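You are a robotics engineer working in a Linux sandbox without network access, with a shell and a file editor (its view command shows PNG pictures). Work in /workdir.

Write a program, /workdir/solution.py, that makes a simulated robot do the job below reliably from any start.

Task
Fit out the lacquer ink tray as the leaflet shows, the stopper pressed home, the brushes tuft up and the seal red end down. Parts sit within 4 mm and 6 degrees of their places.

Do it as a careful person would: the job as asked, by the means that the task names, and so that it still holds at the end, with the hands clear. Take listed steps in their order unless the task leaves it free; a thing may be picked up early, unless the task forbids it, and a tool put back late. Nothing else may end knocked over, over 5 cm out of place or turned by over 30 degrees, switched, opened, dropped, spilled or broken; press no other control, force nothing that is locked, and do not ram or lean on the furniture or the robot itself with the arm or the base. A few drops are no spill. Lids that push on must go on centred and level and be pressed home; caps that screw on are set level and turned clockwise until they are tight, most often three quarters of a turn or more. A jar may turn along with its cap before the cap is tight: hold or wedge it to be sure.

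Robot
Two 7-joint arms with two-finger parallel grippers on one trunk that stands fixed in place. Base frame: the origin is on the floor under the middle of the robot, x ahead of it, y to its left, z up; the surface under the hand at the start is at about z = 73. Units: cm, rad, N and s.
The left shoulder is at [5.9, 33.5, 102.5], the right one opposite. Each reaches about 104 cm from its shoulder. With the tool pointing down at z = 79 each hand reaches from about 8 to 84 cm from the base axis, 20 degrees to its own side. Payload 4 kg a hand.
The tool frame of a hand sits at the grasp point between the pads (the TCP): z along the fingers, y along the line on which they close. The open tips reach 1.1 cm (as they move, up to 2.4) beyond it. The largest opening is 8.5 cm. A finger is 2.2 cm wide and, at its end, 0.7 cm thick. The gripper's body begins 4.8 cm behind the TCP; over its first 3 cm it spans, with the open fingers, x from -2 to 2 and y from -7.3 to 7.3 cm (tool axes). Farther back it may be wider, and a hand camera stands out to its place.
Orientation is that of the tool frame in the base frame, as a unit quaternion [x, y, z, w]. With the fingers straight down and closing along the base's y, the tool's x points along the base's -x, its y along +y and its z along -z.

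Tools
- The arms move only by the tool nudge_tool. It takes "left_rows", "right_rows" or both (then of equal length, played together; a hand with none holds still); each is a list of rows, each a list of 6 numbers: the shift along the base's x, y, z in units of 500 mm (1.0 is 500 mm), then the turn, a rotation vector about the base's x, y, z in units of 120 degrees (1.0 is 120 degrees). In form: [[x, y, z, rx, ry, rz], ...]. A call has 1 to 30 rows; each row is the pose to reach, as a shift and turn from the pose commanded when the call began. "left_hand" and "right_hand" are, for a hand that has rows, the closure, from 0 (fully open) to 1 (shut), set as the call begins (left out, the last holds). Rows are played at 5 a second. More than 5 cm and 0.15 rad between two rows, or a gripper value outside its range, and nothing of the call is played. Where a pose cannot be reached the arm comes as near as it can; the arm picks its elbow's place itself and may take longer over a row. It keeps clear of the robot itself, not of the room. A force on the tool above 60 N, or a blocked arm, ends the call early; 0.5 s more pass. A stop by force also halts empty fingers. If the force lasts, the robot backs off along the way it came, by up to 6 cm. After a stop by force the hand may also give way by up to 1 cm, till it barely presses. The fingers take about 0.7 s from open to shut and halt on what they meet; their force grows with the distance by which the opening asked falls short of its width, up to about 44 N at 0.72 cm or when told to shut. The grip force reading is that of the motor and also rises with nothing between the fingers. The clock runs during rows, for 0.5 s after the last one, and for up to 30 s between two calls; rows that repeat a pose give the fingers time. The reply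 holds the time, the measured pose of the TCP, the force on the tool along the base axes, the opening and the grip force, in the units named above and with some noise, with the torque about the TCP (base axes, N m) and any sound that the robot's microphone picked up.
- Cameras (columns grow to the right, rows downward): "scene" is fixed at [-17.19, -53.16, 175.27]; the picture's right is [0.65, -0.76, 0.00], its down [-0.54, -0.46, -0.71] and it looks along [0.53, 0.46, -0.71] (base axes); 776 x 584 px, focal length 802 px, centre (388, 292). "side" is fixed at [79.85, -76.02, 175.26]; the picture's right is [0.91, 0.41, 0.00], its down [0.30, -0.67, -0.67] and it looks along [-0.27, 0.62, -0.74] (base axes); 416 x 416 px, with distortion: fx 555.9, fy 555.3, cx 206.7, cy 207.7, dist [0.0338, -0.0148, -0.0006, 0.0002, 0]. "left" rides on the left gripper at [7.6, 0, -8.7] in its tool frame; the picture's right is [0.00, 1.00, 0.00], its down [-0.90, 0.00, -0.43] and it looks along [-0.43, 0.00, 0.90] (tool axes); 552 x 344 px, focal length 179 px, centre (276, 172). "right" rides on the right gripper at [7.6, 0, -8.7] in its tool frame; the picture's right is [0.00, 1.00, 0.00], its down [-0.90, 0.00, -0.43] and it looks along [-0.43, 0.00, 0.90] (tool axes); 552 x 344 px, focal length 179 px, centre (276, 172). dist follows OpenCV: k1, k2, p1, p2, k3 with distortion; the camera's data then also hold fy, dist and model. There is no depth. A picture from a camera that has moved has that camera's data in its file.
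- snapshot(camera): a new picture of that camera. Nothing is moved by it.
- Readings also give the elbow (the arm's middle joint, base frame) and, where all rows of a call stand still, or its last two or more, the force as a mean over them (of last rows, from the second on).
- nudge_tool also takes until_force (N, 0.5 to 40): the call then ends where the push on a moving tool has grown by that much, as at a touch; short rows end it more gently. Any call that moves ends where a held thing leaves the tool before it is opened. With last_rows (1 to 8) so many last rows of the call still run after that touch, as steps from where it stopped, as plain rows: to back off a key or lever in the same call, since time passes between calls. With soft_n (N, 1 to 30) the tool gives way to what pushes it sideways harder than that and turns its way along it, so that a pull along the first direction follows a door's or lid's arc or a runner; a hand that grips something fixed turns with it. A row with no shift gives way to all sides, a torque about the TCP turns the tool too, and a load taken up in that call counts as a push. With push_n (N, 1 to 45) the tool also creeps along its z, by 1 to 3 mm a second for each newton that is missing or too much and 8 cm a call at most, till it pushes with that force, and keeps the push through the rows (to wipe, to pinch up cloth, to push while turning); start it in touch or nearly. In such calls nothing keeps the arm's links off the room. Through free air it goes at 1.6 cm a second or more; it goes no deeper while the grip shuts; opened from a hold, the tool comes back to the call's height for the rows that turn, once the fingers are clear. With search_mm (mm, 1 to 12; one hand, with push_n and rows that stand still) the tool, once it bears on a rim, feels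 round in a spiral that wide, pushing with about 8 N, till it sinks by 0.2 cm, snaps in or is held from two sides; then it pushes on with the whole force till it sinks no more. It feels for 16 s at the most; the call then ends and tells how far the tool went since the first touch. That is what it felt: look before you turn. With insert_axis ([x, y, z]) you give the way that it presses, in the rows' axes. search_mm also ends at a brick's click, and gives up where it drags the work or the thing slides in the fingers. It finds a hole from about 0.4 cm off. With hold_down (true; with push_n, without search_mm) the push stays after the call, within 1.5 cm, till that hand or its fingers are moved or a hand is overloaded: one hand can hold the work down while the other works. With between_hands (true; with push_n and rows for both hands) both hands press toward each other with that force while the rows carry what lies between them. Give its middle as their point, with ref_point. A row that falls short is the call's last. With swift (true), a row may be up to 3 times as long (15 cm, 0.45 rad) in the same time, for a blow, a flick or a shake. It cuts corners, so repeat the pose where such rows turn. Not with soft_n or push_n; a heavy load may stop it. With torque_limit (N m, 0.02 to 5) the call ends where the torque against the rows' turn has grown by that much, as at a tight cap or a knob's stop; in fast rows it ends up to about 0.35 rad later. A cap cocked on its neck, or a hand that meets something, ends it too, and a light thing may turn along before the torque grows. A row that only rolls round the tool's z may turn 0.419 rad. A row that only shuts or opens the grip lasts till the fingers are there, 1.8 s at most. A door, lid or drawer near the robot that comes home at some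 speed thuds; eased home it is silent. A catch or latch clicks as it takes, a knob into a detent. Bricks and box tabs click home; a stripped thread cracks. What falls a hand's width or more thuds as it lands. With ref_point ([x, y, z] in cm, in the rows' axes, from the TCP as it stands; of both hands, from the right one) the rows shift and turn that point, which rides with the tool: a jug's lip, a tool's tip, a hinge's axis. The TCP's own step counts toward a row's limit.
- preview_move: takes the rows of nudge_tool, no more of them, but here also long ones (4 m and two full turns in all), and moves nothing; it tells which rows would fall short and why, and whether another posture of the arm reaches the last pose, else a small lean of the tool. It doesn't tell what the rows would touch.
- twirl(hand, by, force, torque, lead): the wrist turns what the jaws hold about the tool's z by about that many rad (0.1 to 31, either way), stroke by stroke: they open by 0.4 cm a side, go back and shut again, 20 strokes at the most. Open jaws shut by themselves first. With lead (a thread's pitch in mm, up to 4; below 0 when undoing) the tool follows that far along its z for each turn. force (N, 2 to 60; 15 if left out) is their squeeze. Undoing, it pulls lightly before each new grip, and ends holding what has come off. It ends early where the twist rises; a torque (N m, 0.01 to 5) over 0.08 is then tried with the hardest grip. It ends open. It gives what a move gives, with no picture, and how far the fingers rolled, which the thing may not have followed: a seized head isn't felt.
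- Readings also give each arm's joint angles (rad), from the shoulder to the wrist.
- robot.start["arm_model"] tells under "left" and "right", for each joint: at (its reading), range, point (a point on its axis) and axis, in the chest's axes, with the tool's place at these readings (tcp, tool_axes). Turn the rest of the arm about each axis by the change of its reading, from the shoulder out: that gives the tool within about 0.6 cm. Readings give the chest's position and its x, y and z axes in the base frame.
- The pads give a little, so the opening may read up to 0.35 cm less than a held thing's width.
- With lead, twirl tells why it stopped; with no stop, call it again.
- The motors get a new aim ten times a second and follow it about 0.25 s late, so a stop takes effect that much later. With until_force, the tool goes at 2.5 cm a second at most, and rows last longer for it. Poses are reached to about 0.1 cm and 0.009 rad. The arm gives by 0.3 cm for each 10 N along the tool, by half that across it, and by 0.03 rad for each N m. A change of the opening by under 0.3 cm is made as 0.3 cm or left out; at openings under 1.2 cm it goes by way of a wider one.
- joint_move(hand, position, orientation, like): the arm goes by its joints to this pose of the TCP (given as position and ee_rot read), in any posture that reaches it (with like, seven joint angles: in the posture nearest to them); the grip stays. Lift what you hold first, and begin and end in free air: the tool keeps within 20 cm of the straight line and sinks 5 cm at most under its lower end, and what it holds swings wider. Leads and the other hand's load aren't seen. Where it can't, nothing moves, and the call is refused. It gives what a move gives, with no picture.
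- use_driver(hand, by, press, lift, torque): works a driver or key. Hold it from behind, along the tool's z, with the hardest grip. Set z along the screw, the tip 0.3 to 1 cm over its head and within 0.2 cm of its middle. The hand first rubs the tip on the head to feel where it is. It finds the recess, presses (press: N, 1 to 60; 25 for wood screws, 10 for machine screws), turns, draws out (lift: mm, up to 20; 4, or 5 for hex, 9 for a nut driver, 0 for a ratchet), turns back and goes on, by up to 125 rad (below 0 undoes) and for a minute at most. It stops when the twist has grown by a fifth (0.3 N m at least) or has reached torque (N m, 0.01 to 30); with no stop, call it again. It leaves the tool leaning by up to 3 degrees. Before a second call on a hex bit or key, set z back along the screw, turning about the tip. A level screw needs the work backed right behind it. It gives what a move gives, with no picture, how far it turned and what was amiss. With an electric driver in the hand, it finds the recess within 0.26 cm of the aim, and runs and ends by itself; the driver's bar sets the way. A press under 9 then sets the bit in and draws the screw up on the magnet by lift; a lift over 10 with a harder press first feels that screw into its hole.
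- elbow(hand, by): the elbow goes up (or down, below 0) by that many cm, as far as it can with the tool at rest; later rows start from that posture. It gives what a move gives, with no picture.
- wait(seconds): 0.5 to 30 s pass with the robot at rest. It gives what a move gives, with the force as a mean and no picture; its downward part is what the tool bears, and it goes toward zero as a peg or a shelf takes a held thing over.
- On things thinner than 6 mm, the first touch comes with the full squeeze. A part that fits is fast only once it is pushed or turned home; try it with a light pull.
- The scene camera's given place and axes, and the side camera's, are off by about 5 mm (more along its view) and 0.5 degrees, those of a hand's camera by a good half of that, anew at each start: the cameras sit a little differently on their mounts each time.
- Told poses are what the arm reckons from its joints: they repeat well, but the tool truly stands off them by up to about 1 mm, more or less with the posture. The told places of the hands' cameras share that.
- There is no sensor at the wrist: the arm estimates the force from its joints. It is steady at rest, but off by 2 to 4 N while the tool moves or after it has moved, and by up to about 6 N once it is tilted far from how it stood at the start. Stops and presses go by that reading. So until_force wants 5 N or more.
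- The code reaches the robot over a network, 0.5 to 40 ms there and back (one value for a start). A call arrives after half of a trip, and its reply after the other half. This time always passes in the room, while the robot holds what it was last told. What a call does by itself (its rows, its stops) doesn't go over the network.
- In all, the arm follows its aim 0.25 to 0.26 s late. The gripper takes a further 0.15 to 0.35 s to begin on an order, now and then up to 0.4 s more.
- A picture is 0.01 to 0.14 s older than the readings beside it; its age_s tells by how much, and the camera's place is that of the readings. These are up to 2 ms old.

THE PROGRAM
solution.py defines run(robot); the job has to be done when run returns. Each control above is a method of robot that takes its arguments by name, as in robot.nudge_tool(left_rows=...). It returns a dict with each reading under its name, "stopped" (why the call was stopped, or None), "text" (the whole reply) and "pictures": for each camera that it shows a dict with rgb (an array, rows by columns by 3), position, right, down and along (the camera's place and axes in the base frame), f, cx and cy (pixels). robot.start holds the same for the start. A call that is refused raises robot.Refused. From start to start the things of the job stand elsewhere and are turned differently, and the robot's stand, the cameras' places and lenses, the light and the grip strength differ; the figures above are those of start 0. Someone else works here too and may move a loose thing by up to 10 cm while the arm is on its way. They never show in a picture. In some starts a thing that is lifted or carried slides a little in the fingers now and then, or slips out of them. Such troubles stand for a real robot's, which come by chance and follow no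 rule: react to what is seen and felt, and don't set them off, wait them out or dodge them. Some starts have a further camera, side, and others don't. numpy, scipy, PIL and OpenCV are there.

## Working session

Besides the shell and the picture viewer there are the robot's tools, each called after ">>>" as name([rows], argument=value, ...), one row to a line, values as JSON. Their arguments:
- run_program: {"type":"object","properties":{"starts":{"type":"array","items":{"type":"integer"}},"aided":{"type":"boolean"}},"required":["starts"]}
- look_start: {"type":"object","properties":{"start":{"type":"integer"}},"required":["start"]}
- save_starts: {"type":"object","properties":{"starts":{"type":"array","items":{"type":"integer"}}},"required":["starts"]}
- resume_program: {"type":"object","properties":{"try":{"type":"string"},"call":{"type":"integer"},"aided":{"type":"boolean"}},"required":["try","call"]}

Start 0 reads:
t: 0.0
left_position: [51.46, 17.52, 100.6]
left_ee_rot: [-0.001, 1.0, 0.0, 0.0]
left_force: [-0.1, -0.1, 0.0]
left_ft_torque: [0.0, -0.02, 0.0]
left_finger_gap: 8.52
left_finger_force: 0.1
left_joint angles: [-0.173, 0.579, -0.855, 1.401, 0.436, 1.356, 2.449]
left_elbow: [28.2, 37.61, 138.01]
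right_position: [47.63, -26.19, 100.43]
right_ee_rot: [0.0, 1.0, 0.0, 0.0]
right_force: [0.1, 0.0, 0.0]
right_ft_torque: [0.0, 0.01, 0.0]
right_finger_gap: 8.52
right_finger_force: 0.0
right_joint angles: [-0.6, 0.609, -1.257, 1.6, 0.59, 1.368, 2.414]
right_elbow: [24.89, -47.11, 137.3]
chest position: [-0.01, 0.0, 102.48]
chest axes: [[1.0, 0.0, 0.0], [0.0, 1.0, 0.0], [0.0, 0.0, 1.0]]
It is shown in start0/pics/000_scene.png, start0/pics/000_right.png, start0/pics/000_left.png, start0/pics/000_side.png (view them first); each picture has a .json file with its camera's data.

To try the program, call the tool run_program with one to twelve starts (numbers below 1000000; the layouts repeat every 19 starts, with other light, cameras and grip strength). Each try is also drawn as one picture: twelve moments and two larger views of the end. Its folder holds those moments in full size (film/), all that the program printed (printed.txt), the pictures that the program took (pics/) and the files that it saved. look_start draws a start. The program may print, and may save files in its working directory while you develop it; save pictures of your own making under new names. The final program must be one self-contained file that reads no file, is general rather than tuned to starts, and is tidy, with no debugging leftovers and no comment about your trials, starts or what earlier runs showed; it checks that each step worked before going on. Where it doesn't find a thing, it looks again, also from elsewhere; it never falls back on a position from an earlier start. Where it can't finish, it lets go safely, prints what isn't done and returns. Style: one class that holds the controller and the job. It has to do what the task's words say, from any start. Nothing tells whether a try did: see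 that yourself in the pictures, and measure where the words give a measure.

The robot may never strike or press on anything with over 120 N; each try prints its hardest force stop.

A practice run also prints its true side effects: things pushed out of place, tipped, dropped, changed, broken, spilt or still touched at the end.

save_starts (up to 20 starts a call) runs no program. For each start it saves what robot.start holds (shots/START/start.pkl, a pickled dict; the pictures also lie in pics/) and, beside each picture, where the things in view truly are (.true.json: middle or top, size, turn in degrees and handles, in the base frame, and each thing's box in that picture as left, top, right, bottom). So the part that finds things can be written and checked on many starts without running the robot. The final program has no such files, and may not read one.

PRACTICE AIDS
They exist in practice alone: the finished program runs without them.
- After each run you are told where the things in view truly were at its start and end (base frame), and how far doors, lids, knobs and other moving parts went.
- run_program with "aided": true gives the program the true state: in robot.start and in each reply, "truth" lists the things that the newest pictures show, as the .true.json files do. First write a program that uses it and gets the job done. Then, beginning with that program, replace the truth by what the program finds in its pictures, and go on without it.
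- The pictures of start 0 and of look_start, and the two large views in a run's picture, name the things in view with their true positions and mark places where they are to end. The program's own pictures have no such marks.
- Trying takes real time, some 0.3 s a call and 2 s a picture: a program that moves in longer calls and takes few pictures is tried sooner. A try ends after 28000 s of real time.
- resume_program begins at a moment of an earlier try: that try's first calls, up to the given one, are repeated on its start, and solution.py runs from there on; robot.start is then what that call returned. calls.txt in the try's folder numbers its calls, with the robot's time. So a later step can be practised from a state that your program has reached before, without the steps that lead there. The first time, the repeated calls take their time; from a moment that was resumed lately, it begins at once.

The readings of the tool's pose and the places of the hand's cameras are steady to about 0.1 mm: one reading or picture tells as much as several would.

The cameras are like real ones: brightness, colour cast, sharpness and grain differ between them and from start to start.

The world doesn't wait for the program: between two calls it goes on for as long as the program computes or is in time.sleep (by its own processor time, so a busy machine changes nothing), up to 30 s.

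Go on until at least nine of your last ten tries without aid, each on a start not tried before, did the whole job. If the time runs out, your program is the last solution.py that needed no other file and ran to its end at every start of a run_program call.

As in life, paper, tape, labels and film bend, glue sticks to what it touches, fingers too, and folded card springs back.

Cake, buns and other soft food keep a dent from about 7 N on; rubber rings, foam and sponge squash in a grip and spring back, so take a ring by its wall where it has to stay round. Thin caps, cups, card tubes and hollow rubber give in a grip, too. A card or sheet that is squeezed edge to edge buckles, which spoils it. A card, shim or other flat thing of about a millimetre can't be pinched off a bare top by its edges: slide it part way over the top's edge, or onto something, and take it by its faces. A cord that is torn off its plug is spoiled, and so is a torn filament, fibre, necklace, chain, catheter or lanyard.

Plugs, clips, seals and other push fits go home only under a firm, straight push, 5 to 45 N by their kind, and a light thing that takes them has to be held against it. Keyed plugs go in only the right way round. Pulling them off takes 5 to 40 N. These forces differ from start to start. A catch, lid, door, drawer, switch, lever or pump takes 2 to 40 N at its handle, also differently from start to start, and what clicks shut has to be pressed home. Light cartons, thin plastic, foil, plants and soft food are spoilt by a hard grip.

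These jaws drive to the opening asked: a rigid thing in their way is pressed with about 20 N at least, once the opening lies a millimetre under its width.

```bash
cd /workdir; ls -laR . | head -60; nproc; python3 -c "import cv2,numpy,scipy;print(cv2.__version__,numpy.__version__,scipy.__version__)"
```

```text
.:
total 16
drwxr-xr-x  4 agent agent 4096 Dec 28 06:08 .
drwxr-xr-x 22 root  root  4096 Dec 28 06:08 ..
drwxr-xr-x  2 agent agent 4096 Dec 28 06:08 pics
drwxr-xr-x  3 agent agent 4096 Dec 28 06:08 start0

./pics:
total 8
drwxr-xr-x 2 agent agent 4096 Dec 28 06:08 .
drwxr-xr-x 4 agent agent 4096 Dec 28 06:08 ..

./start0:
total 12
drwxr-xr-x 3 agent agent 4096 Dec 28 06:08 .
drwxr-xr-x 4 agent agent 4096 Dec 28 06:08 ..
drwxr-xr-x 2 agent agent 4096 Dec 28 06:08 pics

./start0/pics:
total 1568
drwxr-xr-x 2 agent agent   4096 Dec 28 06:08 .
drwxr-xr-x 3 agent agent   4096 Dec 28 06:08 ..
-rw-r--r-- 1 agent agent    191 Jan  1  1970 000_left.json
-rw-r--r-- 1 agent agent 304671 Jan  1  1970 000_left.png
-rw-r--r-- 1 agent agent    194 Jan  1  1970 000_right.json
-rw-r--r-- 1 agent agent 265238 Jan  1  1970 000_right.png
-rw-r--r-- 1 agent agent    196 Jan  1  1970 000_scene.json
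-rw-r--r-- 1 agent agent 686464 Jan  1  1970 000_scene.png
-rw-r--r-- 1 agent agent    274 Jan  1  1970 000_side.json
-rw-r--r-- 1 agent agent 317435 Jan  1  1970 000_side.png
2
4.12.0 2.3.5 1.16.1
```

View /workdir/start0/pics/000_scene.png

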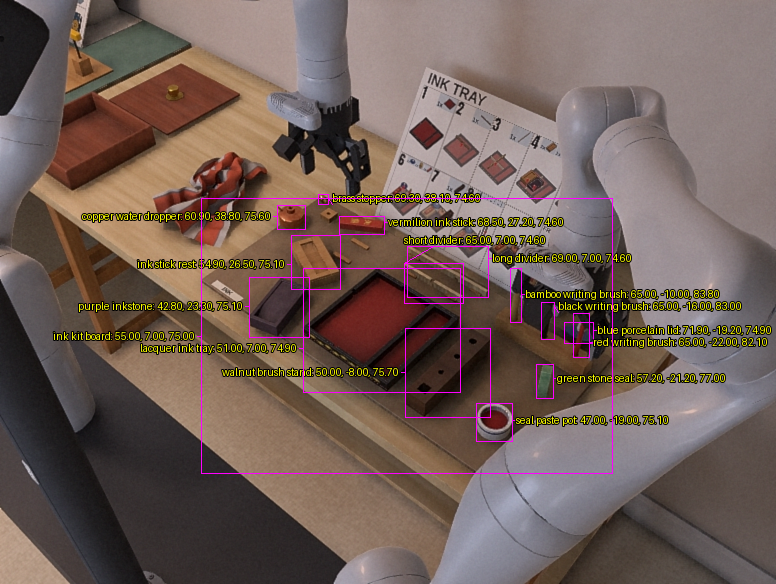

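View /workdir/start0/pics/000_right.png

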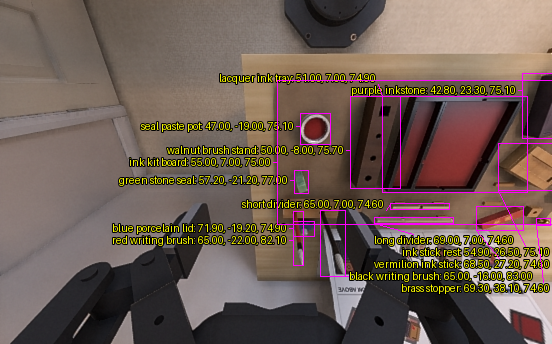

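View /workdir/start0/pics/000_left.png

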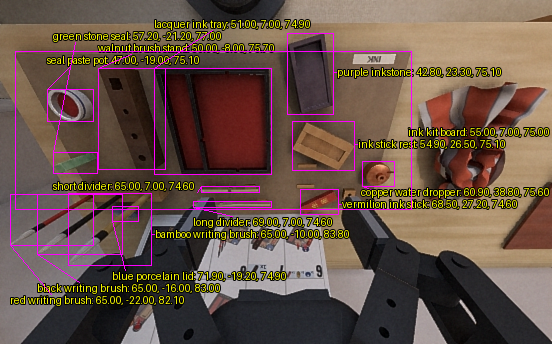

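View /workdir/start0/pics/000_side.png

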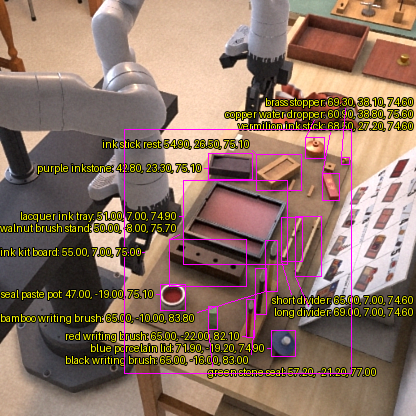

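>>> save_starts(starts=[0,1,2,3,4,5,6,7,8,9,10,11,12,13,14,15,16,17,18])

```text
shots/0: start.pkl, pics/000_scene.true.json, pics/000_right.true.json, pics/000_left.true.json, pics/000_side.true.json
shots/1: start.pkl, pics/000_scene.true.json, pics/000_right.true.json, pics/000_left.true.json, pics/000_side.true.json
shots/2: start.pkl, pics/000_scene.true.json, pics/000_right.true.json, pics/000_left.true.json, pics/000_side.true.json
shots/3: start.pkl, pics/000_scene.true.json, pics/000_right.true.json, pics/000_left.true.json, pics/000_side.true.json
shots/4: start.pkl, pics/000_scene.true.json, pics/000_right.true.json, pics/000_left.true.json, pics/000_side.true.json
shots/5: start.pkl, pics/000_scene.true.json, pics/000_right.true.json, pics/000_left.true.json, pics/000_side.true.json
shots/6: start.pkl, pics/000_scene.true.json, pics/000_right.true.json, pics/000_left.true.json, pics/000_side.true.json
shots/7: start.pkl, pics/000_scene.true.json, pics/000_right.true.json, pics/000_left.true.json, pics/000_side.true.json
shots/8: start.pkl, pics/000_scene.true.json, pics/000_right.true.json, pics/000_left.true.json, pics/000_side.true.json
shots/9: start.pkl, pics/000_scene.true.json, pics/000_right.true.json, pics/000_left.true.json, pics/000_side.true.json
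shots/10: start.pkl, pics/000_scene.true.json, pics/000_right.true.json, pics/000_left.true.json, pics/000_side.true.json
shots/11: start.pkl, pics/000_scene.true.json, pics/000_right.true.json, pics/000_left.true.json, pics/000_side.true.json
shots/12: start.pkl, pics/000_scene.true.json, pics/000_right.true.json, pics/000_left.true.json, pics/000_side.true.json
shots/13: start.pkl, pics/000_scene.true.json, pics/000_right.true.json, pics/000_left.true.json, pics/000_side.true.json
shots/14: start.pkl, pics/000_scene.true.json, pics/000_right.true.json, pics/000_left.true.json, pics/000_side.true.json
shots/15: start.pkl, pics/000_scene.true.json, pics/000_right.true.json, pics/000_left.true.json, pics/000_side.true.json
shots/16: start.pkl, pics/000_scene.true.json, pics/000_right.true.json, pics/000_left.true.json, pics/000_side.true.json
shots/17: start.pkl, pics/000_scene.true.json, pics/000_right.true.json, pics/000_left.true.json, pics/000_side.true.json
shots/18: start.pkl, pics/000_scene.true.json, pics/000_right.true.json, pics/000_left.true.json, pics/000_side.true.json
```

```bash
cd /workdir; cat start0/pics/*.json; ls -R shots | head -40
```

```text
{"position": [43.88, 17.56, 109.31], "right": [-0.0005, 1.0, 0.0006], "down": [0.903, 0.0002, 0.4295], "along": [0.4295, 0.0007, -0.903], "f": 179.0, "cx": 276.0, "cy": 172.0, "age_s": 0.029}{"position": [39.93, -26.23, 109.06], "right": [0.0012, 1.0, 0.0008], "down": [0.9028, -0.0014, 0.4301], "along": [0.4301, 0.0002, -0.9028], "f": 179.0, "cx": 276.0, "cy": 172.0, "age_s": 0.031}{"position": [-17.19, -53.16, 175.27], "right": [0.6547, -0.7559, 0.0], "down": [-0.5359, -0.4642, -0.7052], "along": [0.533, 0.4617, -0.709], "f": 802.3, "cx": 388.0, "cy": 292.0, "age_s": 0.097}{"position": [79.85, -76.02, 175.26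], "right": [0.9135, 0.4068, 0.0], "down": [0.3006, -0.6749, -0.674], "along": [-0.2742, 0.6157, -0.7388], "f": 555.9, "cx": 206.7, "cy": 207.7, "fy": 555.3, "dist": [0.0338, -0.0148, -0.0006, 0.0002, 0], "model": "radial", "age_s": 0.049}shots:
0
1
10
11
12
13
14
15
16
17
18
2
3
4
5
6
7
8
9

shots/0:
pics
start.pkl

shots/0/pics:
000_left.json
000_left.png
000_left.true.json
000_right.json
000_right.png
000_right.true.json
000_scene.json
000_scene.png
000_scene.true.json
000_side.json
000_side.png
000_side.true.json

shots/1:
```

```bash
cd /workdir; cat shots/0/pics/000_scene.true.json; echo; python3 -c "
import pickle
d=pickle.load(open('shots/0/start.pkl','rb'))
for k,v in d.items():
    if k!='pictures': print(k,':',v)
for k,v in d['pictures'].items(): print(k,{a:(b if a!='rgb' else b.shape) for a,b in v.items()})
"; ls shots/*/pics/*side.png
```

```text
{"time_s": 0.0, "things": [{"name": "short divider", "centre": [65.0, 7.0, 74.6], "size": [12.8, 0.6, 1.4], "yaw": -90.0, "tilt": 0, "foot_top_z": [73.9, 75.3], "box": [404, 263, 463, 303]}, {"name": "long divider", "centre": [69.0, 7.0, 74.6], "size": [18.0, 0.6, 1.4], "yaw": -90.0, "tilt": 0, "foot_top_z": [73.9, 75.3], "box": [407, 246, 488, 297]}, {"name": "purple inkstone", "centre": [42.8, 23.3, 75.1], "size": [5.6, 10.6, 2.5], "yaw": 104.0, "tilt": 0, "foot_top_z": [73.9, 76.4], "box": [249, 277, 309, 337]}, {"name": "ink stick rest", "centre": [54.9, 26.5, 75.1], "size": [5.6, 10.6, 2.4], "yaw": -26.0, "tilt": 0, "foot_top_z": [73.9, 76.3], "box": [291, 235, 340, 289]}, {"name": "vermilion ink stick", "centre": [68.5, 27.2, 74.6], "size": [2.2, 8.4, 1.5], "yaw": -150.0, "tilt": 0, "foot_top_z": [73.9, 75.4], "box": [339, 216, 384, 234]}, {"name": "copper water dropper", "centre": [60.9, 38.8, 75.6], "size":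 [5.2, 5.0, 3.5], "yaw": 118.0, "tilt": 0, "foot_top_z": [73.9, 77.4], "box": [277, 205, 305, 229]}, {"name": "seal paste pot", "centre": [47.0, -19.0, 75.1], "size": [5.2, 5.2, 2.5], "yaw": 77.0, "tilt": 0, "foot_top_z": [73.9, 76.4], "box": [476, 403, 512, 441]}, {"name": "blue porcelain lid", "centre": [71.9, -19.2, 74.9], "size": [5.2, 5.2, 2.6], "yaw": -88.0, "tilt": 23, "foot_top_z": [72.7, 77.2], "box": [564, 322, 593, 343]}, {"name": "walnut brush stand", "centre": [50.0, -8.0, 75.7], "size": [3.8, 17.0, 3.6], "yaw": -90.0, "tilt": 0, "foot_top_z": [73.9, 77.5], "box": [405, 328, 490, 417]}, {"name": "bamboo writing brush", "centre": [65.0, -10.0, 83.8], "size": [1.3, 1.3, 19.1], "yaw": -90.0, "tilt": 0, "foot_top_z": [74.3, 93.4], "box": [510, 268, 521, 322]}, {"name": "black writing brush", "centre": [65.0, -16.0, 83.0], "size": [1.1, 1.1, 17.4], "yaw": -90.0, "tilt": 0, "foot_top_z": [74.3, 91.7], "box": [541, 302, 554, 339]}, {"name": "red writing brush", "centre": [65.0, -22.0, 82.1], "size": [0.9, 0.9, 15.7], "yaw": -90.0, "tilt": 0, "foot_top_z": [74.3, 90.0], "box": [573, 313, 589, 357]}, {"name": "green stone seal", "centre": [57.2, -21.2, 77.0], "size": [1.6, 1.6, 6.2], "yaw": -158.0, "tilt": 0, "foot_top_z": [73.9, 80.1], "box": [536, 364, 553, 398]}, {"name": "brass stopper", "centre": [69.3, 38.1, 74.6], "size": [1.5, 1.5, 2.4], "yaw": 3.0, "tilt": 94, "foot_top_z": [73.7, 75.6], "box": [318, 194, 328, 204]}, {"name": "lacquer ink tray", "centre": [51.0, 7.0, 74.9], "size": [18.6, 19.0, 2.0], "yaw": -90.0, "tilt": 0, "foot_top_z": [73.9, 75.9], "box": [303, 268, 460, 392]}, {"name": "ink kit board", "centre": [55.0, 7.0, 75.0], "size": [66.0, 32.0, 4.1], "yaw": -90.0, "tilt": 0, "foot_top_z": [73.0, 77.1], "box": [201, 198, 612, 473]}]}
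stopped : None
text : t: 0.0
left_position: [51.46, 17.52, 100.6]
left_ee_rot: [-0.001, 1.0, 0.0, 0.0]
left_force: [-0.1, -0.1, 0.0]
left_ft_torque: [0.0, -0.02, 0.0]
left_finger_gap: 8.52
left_finger_force: 0.1
left_joint angles: [-0.173, 0.579, -0.855, 1.401, 0.436, 1.356, 2.449]
left_elbow: [28.2, 37.61, 138.01]
right_position: [47.63, -26.19, 100.43]
right_ee_rot: [0.0, 1.0, 0.0, 0.0]
right_force: [0.1, 0.0, 0.0]
right_ft_torque: [0.0, 0.01, 0.0]
right_finger_gap: 8.52
right_finger_force: 0.0
right_joint angles: [-0.6, 0.609, -1.257, 1.6, 0.59, 1.368, 2.414]
right_elbow: [24.89, -47.11, 137.3]
chest position: [-0.01, 0.0, 102.48]
chest axes: [[1.0, 0.0, 0.0], [0.0, 1.0, 0.0], [0.0, 0.0, 1.0]]
t : 0.0
left_position : [51.46, 17.52, 100.6]
left_ee_rot : [-0.001, 1.0, 0.0, 0.0]
left_force : [-0.1, -0.1, 0.0]
left_ft_torque : [0.0, -0.02, 0.0]
left_finger_gap : 8.52
left_finger_force : 0.1
left_joint angles : [-0.173, 0.579, -0.855, 1.401, 0.436, 1.356, 2.449]
left_elbow : [28.2, 37.61, 138.01]
right_position : [47.63, -26.19, 100.43]
right_ee_rot : [0.0, 1.0, 0.0, 0.0]
right_force : [0.1, 0.0, 0.0]
right_ft_torque : [0.0, 0.01, 0.0]
right_finger_gap : 8.52
right_finger_force : 0.0
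right_joint angles : [-0.6, 0.609, -1.257, 1.6, 0.59, 1.368, 2.414]
right_elbow : [24.89, -47.11, 137.3]
chest position : [-0.01, 0.0, 102.48]
chest axes : [[1.0, 0.0, 0.0], [0.0, 1.0, 0.0], [0.0, 0.0, 1.0]]
arm_model : {'left': {'at': [-0.17261, 0.5791, -0.85521, 1.40063, 0.43616, 1.35699, 2.44835], 'range': [[-3.05433, 3.05433], [-2.19911, 2.19911], [-3.05433, 3.05433], [0.03491, 2.53073], [-3.05433, 3.05433], [-2.04204, 2.04204], [-3.05433, 3.05433]], 'point': [[6.0, 33.0, -12.84], [5.91, 33.53, 0.0], [17.14, 36.14, 17.61], [28.16, 37.63, 35.48], [43.51, 24.15, 31.32], [51.47, 17.53, 29.07], [51.46, 17.51, 12.33]], 'axis': [[0.0, 0.0, -1.0], [-0.1718, 0.9851, 0.0], [0.5391, 0.094, 0.837], [0.5095, 0.7549, -0.413], [0.7522, -0.6238, -0.2122], [0.6383, 0.7698, -0.0002], [-0.0001, -0.0002, -1.0]], 'slides': [False, False, False, False, False, False, False], 'tcp': [51.46, 17.51, -1.88], 'tool_axes': [[-1.0, -0.001, 0.0001], [-0.001, 1.0, -0.0002], [-0.0001, -0.0002, -1.0]]}, 'right': {'at': [-0.60039, 0.60964, -1.25716, 1.59994, 0.58957, 1.36834, 2.41379], 'range': [[-3.05433, 3.05433], [-2.19911, 2.19911], [-3.05433, 3.05433], [0.03491, 2.53073], [-3.05433, 3.05433], [-2.04204, 2.04204], [-3.05433, 3.05433]], 'point': [[6.0, -33.0, -12.84], [5.7, -33.44, 0.0], [15.28, -40.77, 17.25], [24.92, -47.14, 34.84], [39.87, -33.12, 31.01], [47.62, -26.21, 28.89], [47.61, -26.2, 12.14]], 'axis': [[0.0, 0.0, 1.0], [0.5649, 0.8251, 0.0], [-0.4724, 0.3235, -0.8199], [-0.4691, 0.6952, 0.5446], [-0.732, -0.6511, 0.2005], [-0.6646, 0.7472, -0.0001], [-0.0005, -0.0003, 1.0]], 'slides': [False, False, False, False, False, False, False], 'tcp': [47.62, -26.19, -2.06], 'tool_axes': [[-1.0, 0.0008, -0.0005], [0.0008, 1.0, 0.0003], [0.0005, 0.0003, -1.0]]}}
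scene {'position': array([-17.19, -53.16, 175.27]), 'right': array([ 0.6547, -0.7559,  0.    ]), 'down': array([-0.5359, -0.4642, -0.7052]), 'along': array([ 0.533 ,  0.4617, -0.709 ]), 'f': 802.3, 'cx': 388.0, 'cy': 292.0, 'age_s': 0.097, 'rgb': (584, 776, 3)}
right {'position': array([ 39.93, -26.23, 109.06]), 'right': array([1.2e-03, 1.0e+00, 8.0e-04]), 'down': array([ 0.9028, -0.0014,  0.4301]), 'along': array([ 4.301e-01,  2.000e-04, -9.028e-01]), 'f': 179.0, 'cx': 276.0, 'cy': 172.0, 'age_s': 0.031, 'rgb': (344, 552, 3)}
left {'position': array([ 43.88,  17.56, 109.31]), 'right': array([-5.e-04,  1.e+00,  6.e-04]), 'down': array([9.030e-01, 2.000e-04, 4.295e-01]), 'along': array([ 4.295e-01,  7.000e-04, -9.030e-01]), 'f': 179.0, 'cx': 276.0, 'cy': 172.0, 'age_s': 0.029, 'rgb': (344, 552, 3)}
side {'position': array([ 79.85, -76.02, 175.26]), 'right': array([0.9135, 0.4068, 0.    ]), 'down': array([ 0.3006, -0.6749, -0.674 ]), 'along': array([-0.2742,  0.6157, -0.7388]), 'f': 555.9, 'cx': 206.7, 'cy': 207.7, 'fy': 555.3, 'dist': array([ 0.0338, -0.0148, -0.0006,  0.0002,  0.    ]), 'model': 'radial', 'age_s': 0.049, 'rgb': (416, 416, 3)}
shots/0/pics/000_side.png
shots/1/pics/000_side.png
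shots/10/pics/000_side.png
shots/11/pics/000_side.png
shots/12/pics/000_side.png
shots/13/pics/000_side.png
shots/14/pics/000_side.png
shots/15/pics/000_side.png
shots/16/pics/000_side.png
shots/17/pics/000_side.png
shots/18/pics/000_side.png
shots/2/pics/000_side.png
shots/3/pics/000_side.png
shots/4/pics/000_side.png
shots/5/pics/000_side.png
shots/6/pics/000_side.png
shots/7/pics/000_side.png
shots/8/pics/000_side.png
shots/9/pics/000_side.png
```

```bash
cd /workdir; mkdir -p v; python3 -c "
import cv2
im=cv2.imread('shots/0/pics/000_scene.png')
cv2.imwrite('v/a.png',cv2.resize(im[50:470,190:640],None,fx=3,fy=3,interpolation=cv2.INTER_CUBIC))
im=cv2.imread('shots/0/pics/000_left.png')
cv2.imwrite('v/b.png',cv2.resize(im,None,fx=2.7,fy=2.7,interpolation=cv2.INTER_CUBIC))
"
```

```text
(no output)
```

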